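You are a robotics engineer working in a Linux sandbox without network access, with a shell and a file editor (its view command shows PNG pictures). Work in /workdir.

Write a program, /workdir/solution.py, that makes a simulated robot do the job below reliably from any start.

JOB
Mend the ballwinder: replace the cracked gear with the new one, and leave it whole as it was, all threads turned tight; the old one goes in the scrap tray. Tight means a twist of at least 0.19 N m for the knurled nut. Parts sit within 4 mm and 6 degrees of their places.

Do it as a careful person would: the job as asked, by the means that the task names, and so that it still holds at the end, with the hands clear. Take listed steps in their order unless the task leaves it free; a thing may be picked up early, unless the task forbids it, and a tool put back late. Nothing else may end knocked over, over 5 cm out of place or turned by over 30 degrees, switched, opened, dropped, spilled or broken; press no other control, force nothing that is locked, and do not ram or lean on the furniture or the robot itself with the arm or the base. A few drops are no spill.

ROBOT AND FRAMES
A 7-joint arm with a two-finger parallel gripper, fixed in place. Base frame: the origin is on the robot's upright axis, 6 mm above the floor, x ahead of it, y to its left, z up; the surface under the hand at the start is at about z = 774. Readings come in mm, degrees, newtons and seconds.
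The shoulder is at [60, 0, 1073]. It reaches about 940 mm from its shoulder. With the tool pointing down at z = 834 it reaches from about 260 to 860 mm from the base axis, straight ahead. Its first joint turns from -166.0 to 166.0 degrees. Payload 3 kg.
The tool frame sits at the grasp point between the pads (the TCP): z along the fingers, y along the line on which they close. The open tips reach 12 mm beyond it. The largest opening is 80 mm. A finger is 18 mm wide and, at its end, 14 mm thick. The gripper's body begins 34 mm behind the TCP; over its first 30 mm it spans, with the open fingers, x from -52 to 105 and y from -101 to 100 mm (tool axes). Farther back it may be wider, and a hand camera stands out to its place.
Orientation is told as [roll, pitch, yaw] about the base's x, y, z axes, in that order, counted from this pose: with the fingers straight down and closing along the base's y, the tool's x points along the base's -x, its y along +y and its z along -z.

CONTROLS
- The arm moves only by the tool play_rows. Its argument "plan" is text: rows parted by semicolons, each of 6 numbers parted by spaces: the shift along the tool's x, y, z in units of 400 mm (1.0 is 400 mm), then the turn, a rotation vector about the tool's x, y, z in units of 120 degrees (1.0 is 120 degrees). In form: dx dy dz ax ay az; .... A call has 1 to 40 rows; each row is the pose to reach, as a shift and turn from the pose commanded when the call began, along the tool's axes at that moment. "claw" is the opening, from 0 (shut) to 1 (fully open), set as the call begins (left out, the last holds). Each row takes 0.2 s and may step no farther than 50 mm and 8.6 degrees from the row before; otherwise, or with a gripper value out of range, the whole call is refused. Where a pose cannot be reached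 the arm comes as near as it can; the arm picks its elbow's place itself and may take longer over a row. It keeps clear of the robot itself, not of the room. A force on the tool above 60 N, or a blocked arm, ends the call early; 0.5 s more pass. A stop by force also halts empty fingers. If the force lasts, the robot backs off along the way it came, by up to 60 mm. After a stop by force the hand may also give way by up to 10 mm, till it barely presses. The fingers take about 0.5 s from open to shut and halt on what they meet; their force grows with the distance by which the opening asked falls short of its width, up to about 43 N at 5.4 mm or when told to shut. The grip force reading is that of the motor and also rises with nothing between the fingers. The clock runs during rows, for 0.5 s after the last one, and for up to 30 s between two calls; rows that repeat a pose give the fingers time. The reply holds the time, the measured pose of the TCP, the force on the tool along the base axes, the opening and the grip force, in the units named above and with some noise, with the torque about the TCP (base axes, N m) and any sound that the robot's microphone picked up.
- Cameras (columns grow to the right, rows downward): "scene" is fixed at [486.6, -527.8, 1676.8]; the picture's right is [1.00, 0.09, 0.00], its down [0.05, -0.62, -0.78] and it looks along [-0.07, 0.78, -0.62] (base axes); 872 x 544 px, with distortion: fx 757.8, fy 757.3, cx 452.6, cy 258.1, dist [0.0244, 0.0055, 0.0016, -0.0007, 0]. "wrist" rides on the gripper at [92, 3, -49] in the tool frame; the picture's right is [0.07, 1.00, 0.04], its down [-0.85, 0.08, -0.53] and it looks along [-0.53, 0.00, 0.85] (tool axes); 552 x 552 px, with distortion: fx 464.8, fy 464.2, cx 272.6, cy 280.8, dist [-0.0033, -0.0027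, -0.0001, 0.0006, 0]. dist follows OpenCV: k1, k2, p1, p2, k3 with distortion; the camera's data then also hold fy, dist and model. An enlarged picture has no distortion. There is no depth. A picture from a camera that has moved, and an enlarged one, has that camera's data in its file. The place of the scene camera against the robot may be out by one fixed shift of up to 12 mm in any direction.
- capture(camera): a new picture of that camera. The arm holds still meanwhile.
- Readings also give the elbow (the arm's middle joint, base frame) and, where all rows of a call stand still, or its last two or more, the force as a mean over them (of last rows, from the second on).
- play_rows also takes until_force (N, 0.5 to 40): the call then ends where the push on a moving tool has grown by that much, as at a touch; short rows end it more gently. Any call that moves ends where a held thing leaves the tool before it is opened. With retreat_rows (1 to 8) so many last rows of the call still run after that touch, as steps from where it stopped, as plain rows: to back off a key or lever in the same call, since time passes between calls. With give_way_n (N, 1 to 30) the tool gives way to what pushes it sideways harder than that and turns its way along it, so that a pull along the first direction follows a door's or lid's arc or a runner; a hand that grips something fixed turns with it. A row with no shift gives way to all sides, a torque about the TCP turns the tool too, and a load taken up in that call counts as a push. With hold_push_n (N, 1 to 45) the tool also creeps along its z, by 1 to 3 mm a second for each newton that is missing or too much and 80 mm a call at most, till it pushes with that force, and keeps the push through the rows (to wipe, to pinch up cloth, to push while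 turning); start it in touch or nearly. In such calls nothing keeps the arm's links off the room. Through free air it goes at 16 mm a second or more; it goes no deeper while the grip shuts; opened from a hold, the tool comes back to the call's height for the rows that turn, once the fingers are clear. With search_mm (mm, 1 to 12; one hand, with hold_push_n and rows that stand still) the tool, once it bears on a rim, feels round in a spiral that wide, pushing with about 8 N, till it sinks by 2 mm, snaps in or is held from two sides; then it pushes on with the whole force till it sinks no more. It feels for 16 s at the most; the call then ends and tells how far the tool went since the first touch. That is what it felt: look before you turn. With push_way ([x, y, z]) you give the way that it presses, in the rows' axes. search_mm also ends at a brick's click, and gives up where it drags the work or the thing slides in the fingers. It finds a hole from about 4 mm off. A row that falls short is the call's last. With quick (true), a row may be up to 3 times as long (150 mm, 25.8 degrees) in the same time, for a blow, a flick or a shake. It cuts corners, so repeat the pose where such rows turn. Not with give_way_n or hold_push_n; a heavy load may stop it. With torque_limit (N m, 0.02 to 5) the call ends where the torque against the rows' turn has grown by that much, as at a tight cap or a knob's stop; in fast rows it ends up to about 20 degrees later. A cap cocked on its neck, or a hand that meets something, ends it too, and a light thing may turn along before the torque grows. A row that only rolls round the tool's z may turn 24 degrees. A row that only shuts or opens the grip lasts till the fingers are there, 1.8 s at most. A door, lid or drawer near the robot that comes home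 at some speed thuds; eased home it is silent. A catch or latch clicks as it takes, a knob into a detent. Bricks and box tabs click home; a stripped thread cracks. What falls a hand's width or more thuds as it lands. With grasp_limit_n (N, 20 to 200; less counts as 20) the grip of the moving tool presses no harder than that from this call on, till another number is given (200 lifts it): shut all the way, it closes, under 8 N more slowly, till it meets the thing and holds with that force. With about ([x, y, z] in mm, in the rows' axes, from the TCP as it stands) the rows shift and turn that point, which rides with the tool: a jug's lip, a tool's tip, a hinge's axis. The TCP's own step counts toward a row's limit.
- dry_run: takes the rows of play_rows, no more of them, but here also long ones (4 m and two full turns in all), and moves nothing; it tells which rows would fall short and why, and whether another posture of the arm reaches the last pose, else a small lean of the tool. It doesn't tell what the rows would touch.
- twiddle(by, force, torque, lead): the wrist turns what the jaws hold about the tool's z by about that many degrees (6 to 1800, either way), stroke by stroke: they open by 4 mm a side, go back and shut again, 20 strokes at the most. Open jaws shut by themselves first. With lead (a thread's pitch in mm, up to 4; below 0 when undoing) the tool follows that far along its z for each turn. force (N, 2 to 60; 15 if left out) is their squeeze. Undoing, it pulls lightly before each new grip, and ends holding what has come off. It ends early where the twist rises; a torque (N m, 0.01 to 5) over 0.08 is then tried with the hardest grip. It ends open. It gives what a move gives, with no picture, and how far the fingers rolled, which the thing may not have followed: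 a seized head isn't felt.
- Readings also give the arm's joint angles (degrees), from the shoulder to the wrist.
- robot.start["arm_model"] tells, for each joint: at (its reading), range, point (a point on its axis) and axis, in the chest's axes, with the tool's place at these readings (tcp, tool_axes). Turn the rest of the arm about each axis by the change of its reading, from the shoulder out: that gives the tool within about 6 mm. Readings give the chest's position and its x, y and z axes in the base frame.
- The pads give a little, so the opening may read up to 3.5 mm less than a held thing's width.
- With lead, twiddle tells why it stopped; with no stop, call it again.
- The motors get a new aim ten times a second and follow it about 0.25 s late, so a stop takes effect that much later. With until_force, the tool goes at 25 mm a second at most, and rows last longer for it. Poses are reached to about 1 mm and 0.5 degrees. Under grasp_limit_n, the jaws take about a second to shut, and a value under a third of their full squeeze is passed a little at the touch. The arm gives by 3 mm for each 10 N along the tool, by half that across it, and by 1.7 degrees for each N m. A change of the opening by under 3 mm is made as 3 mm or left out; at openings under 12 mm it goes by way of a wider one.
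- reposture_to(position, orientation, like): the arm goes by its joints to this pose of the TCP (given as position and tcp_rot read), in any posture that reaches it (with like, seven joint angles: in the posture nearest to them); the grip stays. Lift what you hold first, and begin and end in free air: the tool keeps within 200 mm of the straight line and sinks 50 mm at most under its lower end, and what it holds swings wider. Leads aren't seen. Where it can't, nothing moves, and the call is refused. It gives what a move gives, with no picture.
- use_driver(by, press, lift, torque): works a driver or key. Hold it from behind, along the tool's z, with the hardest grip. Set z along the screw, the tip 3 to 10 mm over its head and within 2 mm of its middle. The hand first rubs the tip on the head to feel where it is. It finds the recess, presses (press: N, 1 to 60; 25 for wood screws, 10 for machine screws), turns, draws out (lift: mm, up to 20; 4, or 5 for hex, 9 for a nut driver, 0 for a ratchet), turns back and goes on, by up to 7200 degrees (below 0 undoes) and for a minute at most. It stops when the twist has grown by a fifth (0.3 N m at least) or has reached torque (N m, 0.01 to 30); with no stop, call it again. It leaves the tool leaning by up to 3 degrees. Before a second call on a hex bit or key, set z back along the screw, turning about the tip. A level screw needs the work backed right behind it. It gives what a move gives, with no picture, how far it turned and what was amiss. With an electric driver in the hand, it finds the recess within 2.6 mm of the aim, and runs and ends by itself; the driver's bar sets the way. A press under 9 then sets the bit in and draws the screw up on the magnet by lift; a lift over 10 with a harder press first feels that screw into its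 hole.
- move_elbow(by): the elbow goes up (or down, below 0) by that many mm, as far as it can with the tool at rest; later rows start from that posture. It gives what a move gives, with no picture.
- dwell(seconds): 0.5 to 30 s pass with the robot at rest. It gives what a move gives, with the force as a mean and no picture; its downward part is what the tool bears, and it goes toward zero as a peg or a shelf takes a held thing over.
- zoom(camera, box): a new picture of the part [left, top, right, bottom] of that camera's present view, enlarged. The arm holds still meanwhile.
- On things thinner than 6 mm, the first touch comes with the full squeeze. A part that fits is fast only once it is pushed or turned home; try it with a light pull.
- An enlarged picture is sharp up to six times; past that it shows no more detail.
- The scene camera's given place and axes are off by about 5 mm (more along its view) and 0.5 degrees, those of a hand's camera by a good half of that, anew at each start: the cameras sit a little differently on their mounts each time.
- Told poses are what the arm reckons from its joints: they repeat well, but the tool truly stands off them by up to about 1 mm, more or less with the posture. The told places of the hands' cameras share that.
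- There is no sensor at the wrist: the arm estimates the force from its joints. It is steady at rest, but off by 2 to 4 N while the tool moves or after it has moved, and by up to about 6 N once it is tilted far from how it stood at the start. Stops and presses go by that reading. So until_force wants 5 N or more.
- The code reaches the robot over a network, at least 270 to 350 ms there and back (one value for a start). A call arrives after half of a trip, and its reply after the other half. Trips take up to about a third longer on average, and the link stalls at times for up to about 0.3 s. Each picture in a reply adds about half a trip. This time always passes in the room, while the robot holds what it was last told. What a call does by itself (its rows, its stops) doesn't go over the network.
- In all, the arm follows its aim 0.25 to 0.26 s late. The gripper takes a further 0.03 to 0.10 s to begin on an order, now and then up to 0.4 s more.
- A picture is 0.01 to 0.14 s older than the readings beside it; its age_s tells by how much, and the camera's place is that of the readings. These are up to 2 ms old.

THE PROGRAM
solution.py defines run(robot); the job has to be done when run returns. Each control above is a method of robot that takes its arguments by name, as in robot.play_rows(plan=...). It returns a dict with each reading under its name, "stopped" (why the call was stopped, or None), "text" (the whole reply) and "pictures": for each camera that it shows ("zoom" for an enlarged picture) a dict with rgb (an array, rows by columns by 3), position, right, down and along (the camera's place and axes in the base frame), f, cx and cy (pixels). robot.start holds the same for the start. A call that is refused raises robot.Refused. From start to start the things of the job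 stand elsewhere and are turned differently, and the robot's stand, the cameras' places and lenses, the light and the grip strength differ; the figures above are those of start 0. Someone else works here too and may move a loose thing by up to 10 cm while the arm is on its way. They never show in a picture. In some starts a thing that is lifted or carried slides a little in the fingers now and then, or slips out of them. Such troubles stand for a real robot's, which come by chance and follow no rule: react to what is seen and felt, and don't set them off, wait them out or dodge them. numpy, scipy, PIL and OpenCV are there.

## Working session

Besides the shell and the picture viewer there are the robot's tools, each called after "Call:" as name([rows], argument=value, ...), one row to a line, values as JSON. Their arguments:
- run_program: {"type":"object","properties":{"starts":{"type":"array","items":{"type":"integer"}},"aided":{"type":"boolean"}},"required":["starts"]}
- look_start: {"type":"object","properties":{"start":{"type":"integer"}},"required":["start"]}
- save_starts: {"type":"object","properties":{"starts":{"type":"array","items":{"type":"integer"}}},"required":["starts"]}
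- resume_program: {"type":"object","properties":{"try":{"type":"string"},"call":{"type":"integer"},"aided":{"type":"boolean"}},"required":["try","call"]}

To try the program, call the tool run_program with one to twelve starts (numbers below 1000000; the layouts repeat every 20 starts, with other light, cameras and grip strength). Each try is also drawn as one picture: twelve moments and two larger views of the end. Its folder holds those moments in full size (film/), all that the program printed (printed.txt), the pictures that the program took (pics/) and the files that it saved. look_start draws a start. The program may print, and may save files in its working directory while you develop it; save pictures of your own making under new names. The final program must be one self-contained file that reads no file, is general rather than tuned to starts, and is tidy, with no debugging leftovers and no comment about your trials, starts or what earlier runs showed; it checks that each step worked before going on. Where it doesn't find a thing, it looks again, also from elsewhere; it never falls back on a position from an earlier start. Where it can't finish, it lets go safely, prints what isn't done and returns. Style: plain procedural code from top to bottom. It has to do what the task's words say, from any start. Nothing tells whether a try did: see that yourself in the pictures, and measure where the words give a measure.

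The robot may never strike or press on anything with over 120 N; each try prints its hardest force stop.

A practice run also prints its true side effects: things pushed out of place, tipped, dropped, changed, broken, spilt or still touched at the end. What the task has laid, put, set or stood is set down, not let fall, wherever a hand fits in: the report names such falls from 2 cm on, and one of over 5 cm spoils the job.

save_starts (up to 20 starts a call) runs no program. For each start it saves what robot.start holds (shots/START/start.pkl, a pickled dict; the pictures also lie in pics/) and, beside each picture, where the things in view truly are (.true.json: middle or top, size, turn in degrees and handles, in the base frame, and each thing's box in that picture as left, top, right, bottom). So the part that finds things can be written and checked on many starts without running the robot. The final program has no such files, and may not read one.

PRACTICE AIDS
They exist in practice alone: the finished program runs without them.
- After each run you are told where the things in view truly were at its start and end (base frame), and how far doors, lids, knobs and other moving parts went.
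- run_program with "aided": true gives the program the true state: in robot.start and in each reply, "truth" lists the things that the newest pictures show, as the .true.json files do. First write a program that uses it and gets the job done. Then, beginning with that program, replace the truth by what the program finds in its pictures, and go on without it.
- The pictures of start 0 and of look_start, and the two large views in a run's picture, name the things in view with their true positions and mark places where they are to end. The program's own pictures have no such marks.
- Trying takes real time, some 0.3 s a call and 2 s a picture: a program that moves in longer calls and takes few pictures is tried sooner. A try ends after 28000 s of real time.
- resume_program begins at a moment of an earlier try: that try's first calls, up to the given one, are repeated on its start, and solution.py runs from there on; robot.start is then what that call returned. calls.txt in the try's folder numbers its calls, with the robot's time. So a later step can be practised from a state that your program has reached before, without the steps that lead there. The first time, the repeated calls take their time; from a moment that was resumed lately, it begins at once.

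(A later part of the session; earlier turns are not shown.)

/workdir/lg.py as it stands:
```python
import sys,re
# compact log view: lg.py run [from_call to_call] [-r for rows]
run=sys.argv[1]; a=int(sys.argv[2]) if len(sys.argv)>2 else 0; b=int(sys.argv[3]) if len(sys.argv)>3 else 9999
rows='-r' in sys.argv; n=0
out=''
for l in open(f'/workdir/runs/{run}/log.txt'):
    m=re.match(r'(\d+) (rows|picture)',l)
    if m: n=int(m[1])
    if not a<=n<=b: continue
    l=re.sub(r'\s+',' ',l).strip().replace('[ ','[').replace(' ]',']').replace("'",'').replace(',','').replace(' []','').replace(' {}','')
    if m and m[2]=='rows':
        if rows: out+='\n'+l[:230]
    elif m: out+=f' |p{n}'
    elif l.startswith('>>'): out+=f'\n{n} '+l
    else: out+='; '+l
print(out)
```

Call:
run_program(starts=[421,425,441,445,217,461], aided=true)

```text
start 421: the program ran to its end; ended at 968 s after 418 calls; force stops 0; side effects: none; picture: runs/068_start421/film.png
truly, at the start (base frame, mm): ballwinder base middle [491.0, 290.0, 852.0], turned -34.0 degrees; large gear middle [439.0, 325.0, 853.0], turned -34.0 degrees; new gear middle [577.0, 78.0, 821.0], turned 115.0 degrees; gear cover middle [481.0, 297.0, 857.0], turned -34.0 degrees; winding spool middle [522.0, 269.0, 894.0], turned -34.0 degrees; crank middle [420.0, 339.0, 890.0], turned 146.0 degrees; knurled nut middle [439.0, 325.0, 890.0], turned -34.0 degrees; scrap top [375.0, 484.0, 814.0], turned 130.0 degrees; small orange t-shirt middle [84.0, 498.0, 818.0], its own corners (two of the hem, then the upper outer ends) [[137.0, 438.0, 788.0], [86.0, 490.0, 788.0], [132.0, 597.0, 787.0], [58.0, 407.0, 787.0]], the middle of its top edge [51.0, 578.0, 791.0], 20% lying open; scrap tray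 middle [375.0, 484.0, 820.0], turned 130.0 degrees; iron heat dial middle [395.0, 660.0, 865.0], turned to 0.0 degrees (shut 0.0, open 270.0)
truly, at the end (base frame, mm): ballwinder base middle [491.0, 292.0, 852.0], turned -34.0 degrees; large gear middle [439.0, 327.0, 853.0], turned -34.0 degrees; gear cover middle [481.0, 299.0, 857.0], turned -34.0 degrees; winding spool middle [522.0, 270.0, 894.0], turned -43.0 degrees; crank middle [420.0, 339.0, 890.0], turned 146.0 degrees; knurled nut middle [439.0, 327.0, 890.0], turned 2.0 degrees; cracked gear middle [376.0, 486.0, 825.0], turned 5.0 degrees; scrap top [375.0, 485.0, 814.0], turned 130.0 degrees; purple project board middle [505.0, 254.0, 798.0], turned -50.0 degrees; scrap tray middle [375.0, 485.0, 820.0], turned 130.0 degrees; ballwinder leaflet middle [683.0, 518.0, 919.0], turned -52.0 degrees; iron heat dial middle [395.0, 660.0, 865.0], turned to 0.0 degrees (shut 0.0, open 270.0); starch bottle trigger middle [834.0, 328.0, 966.0], turned to -0.0 degrees (shut 0.0, open 20.0); iron middle [383.0, 651.0, 862.0], turned 38.0 degrees
truly, parts that move: iron heat dial turns from 0 (shut) to 270 (open) degrees: 0 at the start, 0 to 0 on the way, 0 at the end; starch bottle trigger turns from 0 (shut) to 20 (open) degrees: -0 at the start, -0 to -0 on the way, -0 at the end
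rep 14 [27, -4, -2] ; scale 1.035 true 1.039 err [-0.7  0.9  0.5] yaw -0.2 mount [ 0.5 -1.6 -0.6  0.  -0.2 -0. ] board [-1.  0.] -0.5 [618. 229.] [616.0, 226.0, 24.0]
rep 118 [27, -2, 14] ; rep 141 [68, -21, -20] ; rep 142 [46, -20, 0] ; rep 164 [41, -34, 12] ; rep 165 [49, -33, 3] ; The nut is tightened with about 0.26 N m.
The ballwinder is mended and the cracked gear is in the scrap tray.

start 425: the program ran to its end; ended at 1162 s after 458 calls; force stops 0; side effects: none; picture: runs/068_start425/film.png
truly, at the start (base frame, mm): ballwinder base middle [552.0, 344.0, 835.0], turned -35.0 degrees; large gear middle [504.0, 378.0, 836.0], turned -35.0 degrees; new gear middle [648.0, 149.0, 805.0], turned -153.0 degrees; gear cover middle [542.0, 351.0, 840.0], turned -35.0 degrees; winding spool middle [581.0, 324.0, 875.0], turned -35.0 degrees; crank middle [485.0, 391.0, 871.0], turned 145.0 degrees; knurled nut middle [504.0, 378.0, 871.0], turned -35.0 degrees; scrap top [447.0, 515.0, 799.0], turned 12.0 degrees; small orange t-shirt middle [118.0, 555.0, 803.0], its own corners (two of the hem, then the upper outer ends) [[177.0, 503.0, 773.0], [120.0, 547.0, 773.0], [152.0, 659.0, 773.0], [103.0, 462.0, 773.0]], the middle of its top edge [74.0, 630.0, 777.0], 20% lying open; scrap tray middle [447.0, 515.0, 805.0], turned 12.0 degrees; iron heat dial middle [405.0, 756.0, 851.0], turned to 0.0 degrees (shut 0.0, open 270.0); iron middle [394.0, 745.0, 847.0], turned 45.0 degrees
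truly, at the end (base frame, mm): ballwinder base middle [552.0, 347.0, 835.0], turned -36.0 degrees; large gear middle [504.0, 382.0, 836.0], turned -35.0 degrees; gear cover middle [543.0, 354.0, 840.0], turned -36.0 degrees; winding spool middle [581.0, 327.0, 875.0], turned -36.0 degrees; crank middle [486.0, 394.0, 871.0], turned 145.0 degrees; knurled nut middle [504.0, 382.0, 871.0], turned 140.0 degrees; cracked gear middle [449.0, 518.0, 809.0], turned 13.0 degrees; scrap top [448.0, 517.0, 799.0], turned 12.0 degrees; purple project board middle [581.0, 326.0, 783.0], turned -46.0 degrees; scrap tray middle [448.0, 517.0, 805.0], turned 12.0 degrees; ballwinder leaflet middle [709.0, 652.0, 904.0], turned -45.0 degrees; starch bottle trigger middle [898.0, 477.0, 952.0], turned to -0.0 degrees (shut 0.0, open 20.0); iron heat dial middle [405.0, 756.0, 851.0], turned to 0.0 degrees (shut 0.0, open 270.0)
truly, parts that move: iron heat dial turns from 0 (shut) to 270 (open) degrees: 0 at the start, 0 to 0 on the way, 0 at the end; starch bottle trigger turns from 0 (shut) to 20 (open) degrees: -0 at the start, -0 to -0 on the way, -0 at the end; bobbin winder start key slides from 0 (shut) to 2 (open) mm: -0 at the start, -0 to -0 on the way, -0 at the end
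rep 22 [21, -24, -18] ; rep 23 [-1, -23, 0] ; scale 0.986 true 0.983 err [0.5 0.6 0. ] yaw -0.2 mount [ 2.4  1.2 -2.2 -0.3 -0.1 -0.2] board [-0.  0.] -0.2 [590. 228.] [585.0, 225.0, 23.0]
call 116 Trouble: the nut slipped out of the fingers.
rep 121 [61, -11, 1] ; call 133 Trouble: the nut has fallen over.
rep 144 [71, -22, -19] ; rep 145 [51, -20, -1] ; rep 175 [42, 13, -2] ; rep 198 [50, -4, -10] ; call 276 Trouble: the fingers did not close on the cover.
The nut is tightened with about 0.35 N m.
The ballwinder is mended and the cracked gear is in the scrap tray.

start 441: the program ran to its end; ended at 876 s after 370 calls; force stops 0; side effects: none; picture: runs/068_start441/film.png
truly, at the start (base frame, mm): ballwinder base middle [491.0, 290.0, 852.0], turned -34.0 degrees; large gear middle [439.0, 325.0, 853.0], turned -34.0 degrees; new gear middle [577.0, 78.0, 821.0], turned 115.0 degrees; gear cover middle [481.0, 297.0, 857.0], turned -34.0 degrees; winding spool middle [522.0, 269.0, 894.0], turned -34.0 degrees; crank middle [420.0, 339.0, 890.0], turned 146.0 degrees; knurled nut middle [439.0, 325.0, 890.0], turned -34.0 degrees; scrap top [375.0, 484.0, 814.0], turned 130.0 degrees; purple project board middle [505.0, 253.0, 798.0], turned -49.0 degrees
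truly, at the end (base frame, mm): ballwinder base middle [490.0, 292.0, 852.0], turned -34.0 degrees; large gear middle [439.0, 326.0, 853.0], turned -31.0 degrees; gear cover middle [481.0, 299.0, 857.0], turned -34.0 degrees; winding spool middle [522.0, 270.0, 894.0], turned -31.0 degrees; crank middle [419.0, 338.0, 890.0], turned 149.0 degrees; knurled nut middle [439.0, 326.0, 890.0], turned 21.0 degrees; cracked gear middle [378.0, 487.0, 825.0], turned 4.0 degrees; scrap top [376.0, 486.0, 814.0], turned 130.0 degrees; purple project board middle [506.0, 255.0, 798.0], turned -50.0 degrees; scrap tray middle [376.0, 486.0, 820.0], turned 130.0 degrees; ballwinder leaflet middle [683.0, 518.0, 919.0], turned -52.0 degrees; iron heat dial middle [395.0, 660.0, 865.0], turned to 0.0 degrees (shut 0.0, open 270.0); iron middle [383.0, 651.0, 862.0], turned 38.0 degrees
truly, parts that move: iron heat dial turns from 0 (shut) to 270 (open) degrees: 0 at the start, 0 to 0 on the way, 0 at the end; starch bottle trigger turns from 0 (shut) to 20 (open) degrees: -0 at the start, -0 to -0 on the way, -0 at the end
scale 1.038 true 1.039 err [ 0.2  0.6 -0. ] yaw -0.2 mount [-0.8 -1.1  2.1 -0.1 -0.2 -0.1] board [0. 0.] -0.5 [619. 229.] [616.0, 226.0, 24.0]
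rep 110 [59, -29, 10] ; rep 111 [67, -28, 1] ; The nut is tightened with about 0.50 N m.
The ballwinder is mended and the cracked gear is in the scrap tray.

start 445: the program ran to its end; ended at 1142 s after 519 calls; force stops 0; side effects: none; picture: runs/068_start445/film.png
truly, at the start (base frame, mm): ballwinder base middle [552.0, 344.0, 835.0], turned -35.0 degrees; large gear middle [504.0, 378.0, 836.0], turned -35.0 degrees; new gear middle [648.0, 149.0, 805.0], turned -153.0 degrees; gear cover middle [542.0, 351.0, 840.0], turned -35.0 degrees; winding spool middle [581.0, 324.0, 875.0], turned -35.0 degrees; crank middle [485.0, 391.0, 871.0], turned 145.0 degrees; knurled nut middle [504.0, 378.0, 871.0], turned -35.0 degrees; scrap top [447.0, 515.0, 799.0], turned 12.0 degrees; purple project board middle [581.0, 325.0, 783.0], turned -46.0 degrees
truly, at the end (base frame, mm): ballwinder base middle [553.0, 344.0, 835.0], turned -35.0 degrees; large gear middle [505.0, 378.0, 836.0], turned -32.0 degrees; gear cover middle [544.0, 352.0, 840.0], turned -35.0 degrees; winding spool middle [581.0, 324.0, 875.0], turned -29.0 degrees; crank middle [486.0, 389.0, 871.0], turned 148.0 degrees; knurled nut middle [504.0, 378.0, 871.0], turned -68.0 degrees; cracked gear middle [447.0, 515.0, 809.0], turned 12.0 degrees; scrap top [448.0, 516.0, 799.0], turned 12.0 degrees; purple project board middle [581.0, 326.0, 783.0], turned -46.0 degrees; scrap tray middle [448.0, 516.0, 805.0], turned 12.0 degrees; ballwinder leaflet middle [709.0, 652.0, 904.0], turned -45.0 degrees; starch bottle trigger middle [898.0, 477.0, 952.0], turned to -0.0 degrees (shut 0.0, open 20.0); iron heat dial middle [405.0, 756.0, 851.0], turned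 to 0.0 degrees (shut 0.0, open 270.0)
truly, parts that move: iron heat dial turns from 0 (shut) to 270 (open) degrees: 0 at the start, 0 to 0 on the way, 0 at the end; starch bottle trigger turns from 0 (shut) to 20 (open) degrees: -0 at the start, -0 to -0 on the way, -0 at the end; bobbin winder start key slides from 0 (shut) to 2 (open) mm: -0 at the start, -0 to -0 on the way, -0 at the end
scale 0.980 true 0.983 err [ 0.7 -0.6  0.8] yaw 0.1 mount [ 3.9  1.9 -1.   0.1  0.1 -0.1] board [-2. -1.] 1.0 [585. 228.] [585.0, 225.0, 23.0]
rep 111 [60, -13, 2] ; The nut is tightened with about 0.34 N m.
The ballwinder is mended and the cracked gear is in the scrap tray.

start 217: the program ran to its end; ended at 1120 s after 498 calls; force stops 0; side effects: none; picture: runs/068_start217/film.png
truly, at the start (base frame, mm): ballwinder base middle [566.0, -26.0, 835.0], turned -88.0 degrees; large gear middle [564.0, 34.0, 836.0], turned -88.0 degrees; new gear middle [566.0, -228.0, 805.0], turned 3.0 degrees; gear cover middle [566.0, -14.0, 840.0], turned -88.0 degrees; winding spool middle [567.0, -62.0, 875.0], turned -88.0 degrees; crank middle [564.0, 57.0, 871.0], turned 92.0 degrees; knurled nut middle [564.0, 34.0, 872.0], turned -88.0 degrees; scrap top [643.0, 178.0, 799.0], turned 28.0 degrees; purple project board middle [603.0, -57.0, 783.0], turned -88.0 degrees; scrap tray middle [643.0, 178.0, 805.0], turned 28.0 degrees
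truly, at the end (base frame, mm): ballwinder base middle [568.0, -22.0, 835.0], turned -86.0 degrees; large gear middle [564.0, 37.0, 836.0], turned -84.0 degrees; gear cover middle [568.0, -11.0, 840.0], turned -87.0 degrees; winding spool middle [570.0, -58.0, 875.0], turned -89.0 degrees; crank middle [562.0, 59.0, 871.0], turned 94.0 degrees; knurled nut middle [564.0, 37.0, 872.0], turned 175.0 degrees; cracked gear middle [651.0, 180.0, 809.0], turned -62.0 degrees; scrap top [650.0, 179.0, 799.0], turned 28.0 degrees; purple project board middle [610.0, -54.0, 783.0], turned -89.0 degrees; scrap tray middle [650.0, 179.0, 805.0], turned 28.0 degrees; ballwinder leaflet middle [910.0, 60.0, 904.0], turned -87.0 degrees; starch bottle trigger middle [922.0, -180.0, 951.0], turned to -0.0 degrees (shut 0.0, open 20.0); iron middle [742.0, 342.0, 847.0], turned 3.0 degrees
truly, parts that move: iron heat dial turns from 0 (shut) to 270 (open) degrees: 0 at the start, 0 to 0 on the way, 0 at the end; starch bottle trigger turns from 0 (shut) to 20 (open) degrees: -0 at the start, -0 to -0 on the way, -0 at the end; bobbin winder start key slides from 0 (shut) to 2 (open) mm: -0 at the start, -0 to -0 on the way, -0 at the end
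scale 0.994 true 0.994 err [0.3 0.9 0.2] yaw -0.4 mount [ 3.1  0.7  1.6 -0.2  0.   0.2] board [-0.  0.] -0.0 [607. 215.] [604.0, 213.0, 24.0]
rep 247 [14, -22, 16] ; rep 248 [29, -21, 1] ; rep 274 [-15, -8, -1] ; The nut is tightened with about 0.39 N m.
The ballwinder is mended and the cracked gear is in the scrap tray.

start 461: the program ran to its end; ended at 641 s after 357 calls; force stops 0; side effects: none; picture: runs/068_start461/film.png
truly, at the start (base frame, mm): ballwinder base middle [491.0, 290.0, 852.0], turned -34.0 degrees; large gear middle [439.0, 325.0, 853.0], turned -34.0 degrees; new gear middle [577.0, 78.0, 821.0], turned 115.0 degrees; gear cover middle [481.0, 297.0, 857.0], turned -34.0 degrees; winding spool middle [522.0, 269.0, 894.0], turned -34.0 degrees; crank middle [420.0, 339.0, 890.0], turned 146.0 degrees; knurled nut middle [439.0, 325.0, 890.0], turned -34.0 degrees; scrap top [375.0, 484.0, 814.0], turned 130.0 degrees; small orange t-shirt middle [84.0, 498.0, 818.0], its own corners (two of the hem, then the upper outer ends) [[137.0, 438.0, 788.0], [86.0, 490.0, 788.0], [132.0, 597.0, 787.0], [58.0, 407.0, 787.0]], the middle of its top edge [51.0, 578.0, 791.0], 20% lying open; scrap tray middle [375.0, 484.0, 820.0], turned 130.0 degrees; button blank middle [1.0, 655.0, 790.0], turned -49.0 degrees; coat button middle [135.0, 715.0, 793.0], turned -40.0 degrees; iron heat dial middle [395.0, 660.0, 865.0], turned to 0.0 degrees (shut 0.0, open 270.0); coat button middle [161.0, 735.0, 793.0], turned -64.0 degrees; button dish middle [137.0, 738.0, 800.0], turned -142.0 degrees; coat button middle [114.0, 741.0, 793.0], turned -49.0 degrees
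truly, at the end (base frame, mm): ballwinder base middle [491.0, 290.0, 852.0], turned -34.0 degrees; large gear middle [439.0, 325.0, 853.0], turned -34.0 degrees; small gear middle [522.0, 269.0, 852.0], turned -34.0 degrees; new gear middle [577.0, 78.0, 821.0], turned 115.0 degrees; gear cover middle [659.0, 128.0, 818.0], turned -49.0 degrees; winding spool middle [451.0, 16.0, 827.0], turned -68.0 degrees; crank middle [338.0, 149.0, 805.0], turned 161.0 degrees; knurled nut middle [196.0, 336.0, 795.0], turned -13.0 degrees; cracked gear middle [489.0, 292.0, 837.0], turned -34.0 degrees; scrap top [375.0, 484.0, 814.0], turned 130.0 degrees; starch bottle trigger middle [834.0, 328.0, 966.0], turned to -0.0 degrees (shut 0.0, open 20.0); tape measure middle [828.0, 164.0, 820.0], turned -99.0 degrees; thread spool middle [851.0, 63.0, 811.0], turned -35.0 degrees; purple project board middle [505.0, 253.0, 798.0], turned -49.0 degrees; starch bottle middle [860.0, 312.0, 899.0], turned -33.0 degrees; thread spool middle [875.0, 14.0, 811.0], turned -13.0 degrees
truly, parts that move: iron heat dial turns from 0 (shut) to 270 (open) degrees: 0 at the start, 0 to 0 on the way, 0 at the end; starch bottle trigger turns from 0 (shut) to 20 (open) degrees: -0 at the start, -0 to -0 on the way, -0 at the end; bobbin winder start key slides from 0 (shut) to 2 (open) mm: -0 at the start, -0 to -0 on the way, -0 at the end
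rep 18 [62, 1, -32] ; rep 31 [0, 4, -2] ; scale 1.035 true 1.039 err [-0.5  0.2  0. ] yaw -0.1 mount [ 1.1  1.   1.1  0.1 -0.  -0. ] board [-1. -1.] -0.4 [618. 228.] [616.0, 226.0, 24.0]
rep 116 [53, -26, 16] ; rep 117 [70, -25, -2] ; Not done: park the cover, scrap the old gear, mount the new gear, mount the cover, mount the spool, mount the crank, fasten the nut.
```

```bash
cd /workdir && cp -r src src_v13 && wc -l src/*.py && python3 lg.py 068_start461 0 200 | head -150
```

```text
  162 src/a_geom.py
  134 src/b_parts.py
  227 src/c_vision.py
  311 src/d_motion.py
  314 src/e_look.py
  274 src/f_handle.py
   83 src/g_run.py
  110 src/z_dev.py
 1615 total
 |p2 |p3 |p5 |p7 |p9 |p11 |p13 |p15; feel True short by 11.6 |p22 |p24
24 >> seek new gear |p26 |p28 |p33 |p35; scan new gear (False 0.73 (tilt 0 0 err array([-0.5 -0.2 0.4]))); scan new gear (True 0.73 (tilt 0 0 err array([-0.5 -0.2 0.4])))
35 >> seek tray |p38 |p40 |p42 |p44; scan tray (False 0.87 (tilt 0 0 err array([-0.4 -0.2 1.2])))
44 >> park spool
44 >> take spool |p46; match 0.8 [0. 0.1 0. -0.1]; lower 0.0; feel False short by 0.0; load 1.3 |p53; lower 1.1; height_over 1.1; feel False short by 0.0
58 >> locate spool |p60; match 0.8 [-0.7 0.1 -0.2 0.8]
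60 >> park nut
60 >> take nut |p63; match 0.72 [-0. -0.3 -0. 0.1]; lower 0.0
66 >> unscrew; load 6.1; load 5.8; load 6.2; load 5.6; load 3.5; load 4.9; load 5.9; load 5.1; load 6.6; load 5.4; load 3.8; load 5.4; load 1.6; feel False short by 0.0; load 0.4; feel False short by 0.0; load 0.4 |p109; lower 0.8; height_over 0.8; feel False short by 0.0
118 >> locate nut |p120; match 0.72 [0.4 0.1 0.2 0.3]
120 >> park crank
120 >> take crank |p124; match 0.67 [-0.4 -0. -0. 0.2]; pose_on_pin crank (0.58 -0.9 array([1.1 0.1 1.1 -0.4 -10.  0.2])); lower 0.0; feel False short by 0.0; load 0.7 |p131; INHAND 132 [-0.1 -0.3 -1.8] tilt 1 yaw -180; lower -3.4; height_over -3.4; feel False short by 0.0
136 >> locate crank |p138; match 0.78 [-1.3 0.1 0.2 0.2]
138 >> park cover
138 >> take cover |p141; match 0.71 [0.2 0.2 -0.2 0.]; lower 0.0; feel False short by 0.0; load 0.7 |p148; lower 0.4; height_over 0.4; feel False short by 0.0
153 >> locate cover |p155; match 0.8 [0.1 0.1 -0.2 0.1]
155 >> park cover
155 >> take cover |p159; match 0.78 [0.3 0.2 0.1 -0.]; lower 0.0; feel False short by 0.0; load 0.5 |p166; lower 0.0; height_over 0.0; feel False short by 0.0
171 >> locate cover |p173; match 0.8 [-0.8 -0.3 0.3 0.2]
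173 >> park cover
173 >> take cover |p177; match 0.8 [0.1 0.1 0.1 0.]; lower 0.0; feel False short by 0.0; load -0.0 |p184; lower 0.9; height_over 0.9; feel False short by 0.0
189 >> locate cover |p191; match 0.78 [-0.2 -0.1 -0.8 0.1]
191 >> park cover
191 >> take cover |p195; match 0.8 [0. 0. -0. -0.]; lower 0.0; feel False short by 0.0; load -0.3
```

```bash
cd /workdir && cat src/g_run.py
```

```text
# ---------------------------------------------------------------- the job

def is_parked(job, name):
    on_table = name not in job['fitted'] and job['where'][name][2, 3] < job['board'][2, 3] - BOARD_HEIGHT / 2
    return on_table and is_handy(job, name)


def is_scrapped(job, name):
    if name in job['fitted'] or distance(job['where'][name], job['where']['tray']) > 40:
        return False
    approach(job, 'tray', lambda: hand(job['where']['tray'][:3, 3], hand_yaw(job['aim'])))
    return distance(job['where'][name], job['where']['tray']) < 20


def is_seated(job, name):
    return job['fitted'].get(name) == 0 and (name != 'nut' or job['tight'])


ATTEMPTS = 12
STEPS = ([(park, is_parked, name) for name in ('spool', 'nut', 'crank', 'cover')] + [(scrap, is_scrapped, 'old gear')]
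         + [(mount, is_seated, name) for name in ('new gear', 'cover', 'spool', 'crank')]
         + [(fasten, is_seated, 'nut')])


def carry_out(job, action, is_done, name):
    """Repeats a step until it is seen to be done. Tells whether it is. A part that has fallen over, or that is still
    in the fingers after a mishap, is first stood on the table."""
    in_the_work = False
    for _ in range(ATTEMPTS):
        try:
            if in_the_work:
                if not job['held']:
                    set_jaws(job, max(opening(job, name), job['reading']['gripper_width'] + 6))
                back_off(job)
            if job['astray'] and not job['held']:
                locate(job, name)
            if not job['held'] and is_done(job, name):
                return True
            (action if not job['held'] and is_handy(job, name) else park)(job, name)
            in_the_work = False
        except Mishap as mishap:
            print(f'Trouble: {mishap}.')
            job['failed'].append(job['aim'])
            in_the_work = True
    return False


def withdraw(job):
    """Sets down whatever is still held, and takes the hand clear."""
    if job['held']:
        carry_out(job, park, is_parked, job['held'])
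    try:
        if job['held']:
            feel(job, raised(job['aim'], -300))
            job['held'] = None
        set_jaws(job, job['reading']['gripper_width'] + 10)
        back_off(job)
        travel(job, raised(job['aim'], 80))
    except Mishap as mishap:
        print(f'Trouble: {mishap}.')


def run(robot):
    job = {'robot': robot, 'reading': robot.start, 'aim': tool_pose(robot.start),
           'mount': np.eye(4),  # how the wrist camera sits off its told pose
           'scale': 1.0,
           'where': {},  # the poses of the winder, the tray and the loose parts
           'fitted': dict.fromkeys(('old gear', 'cover', 'spool', 'crank', 'nut'), 0.0),  # heights over their seats
           'astray': None,  # the part that was last handled, until it is seen at rest
           'failed': [],  # the hand's poses at mishaps
           'held': None, 'tight': False}
    steps = list(STEPS)
    clear_mast(job)
    if any(survey(job) for _ in range(3)):
        while steps and carry_out(job, *steps[0]):
            steps.pop(0)
    withdraw(job)
    if steps:
        print('Not done:', ', '.join(f'{action.__name__} the {name}' for action, _, name in steps) + '.')
    else:
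        print('The ballwinder is mended and the cracked gear is in the scrap tray.')
```

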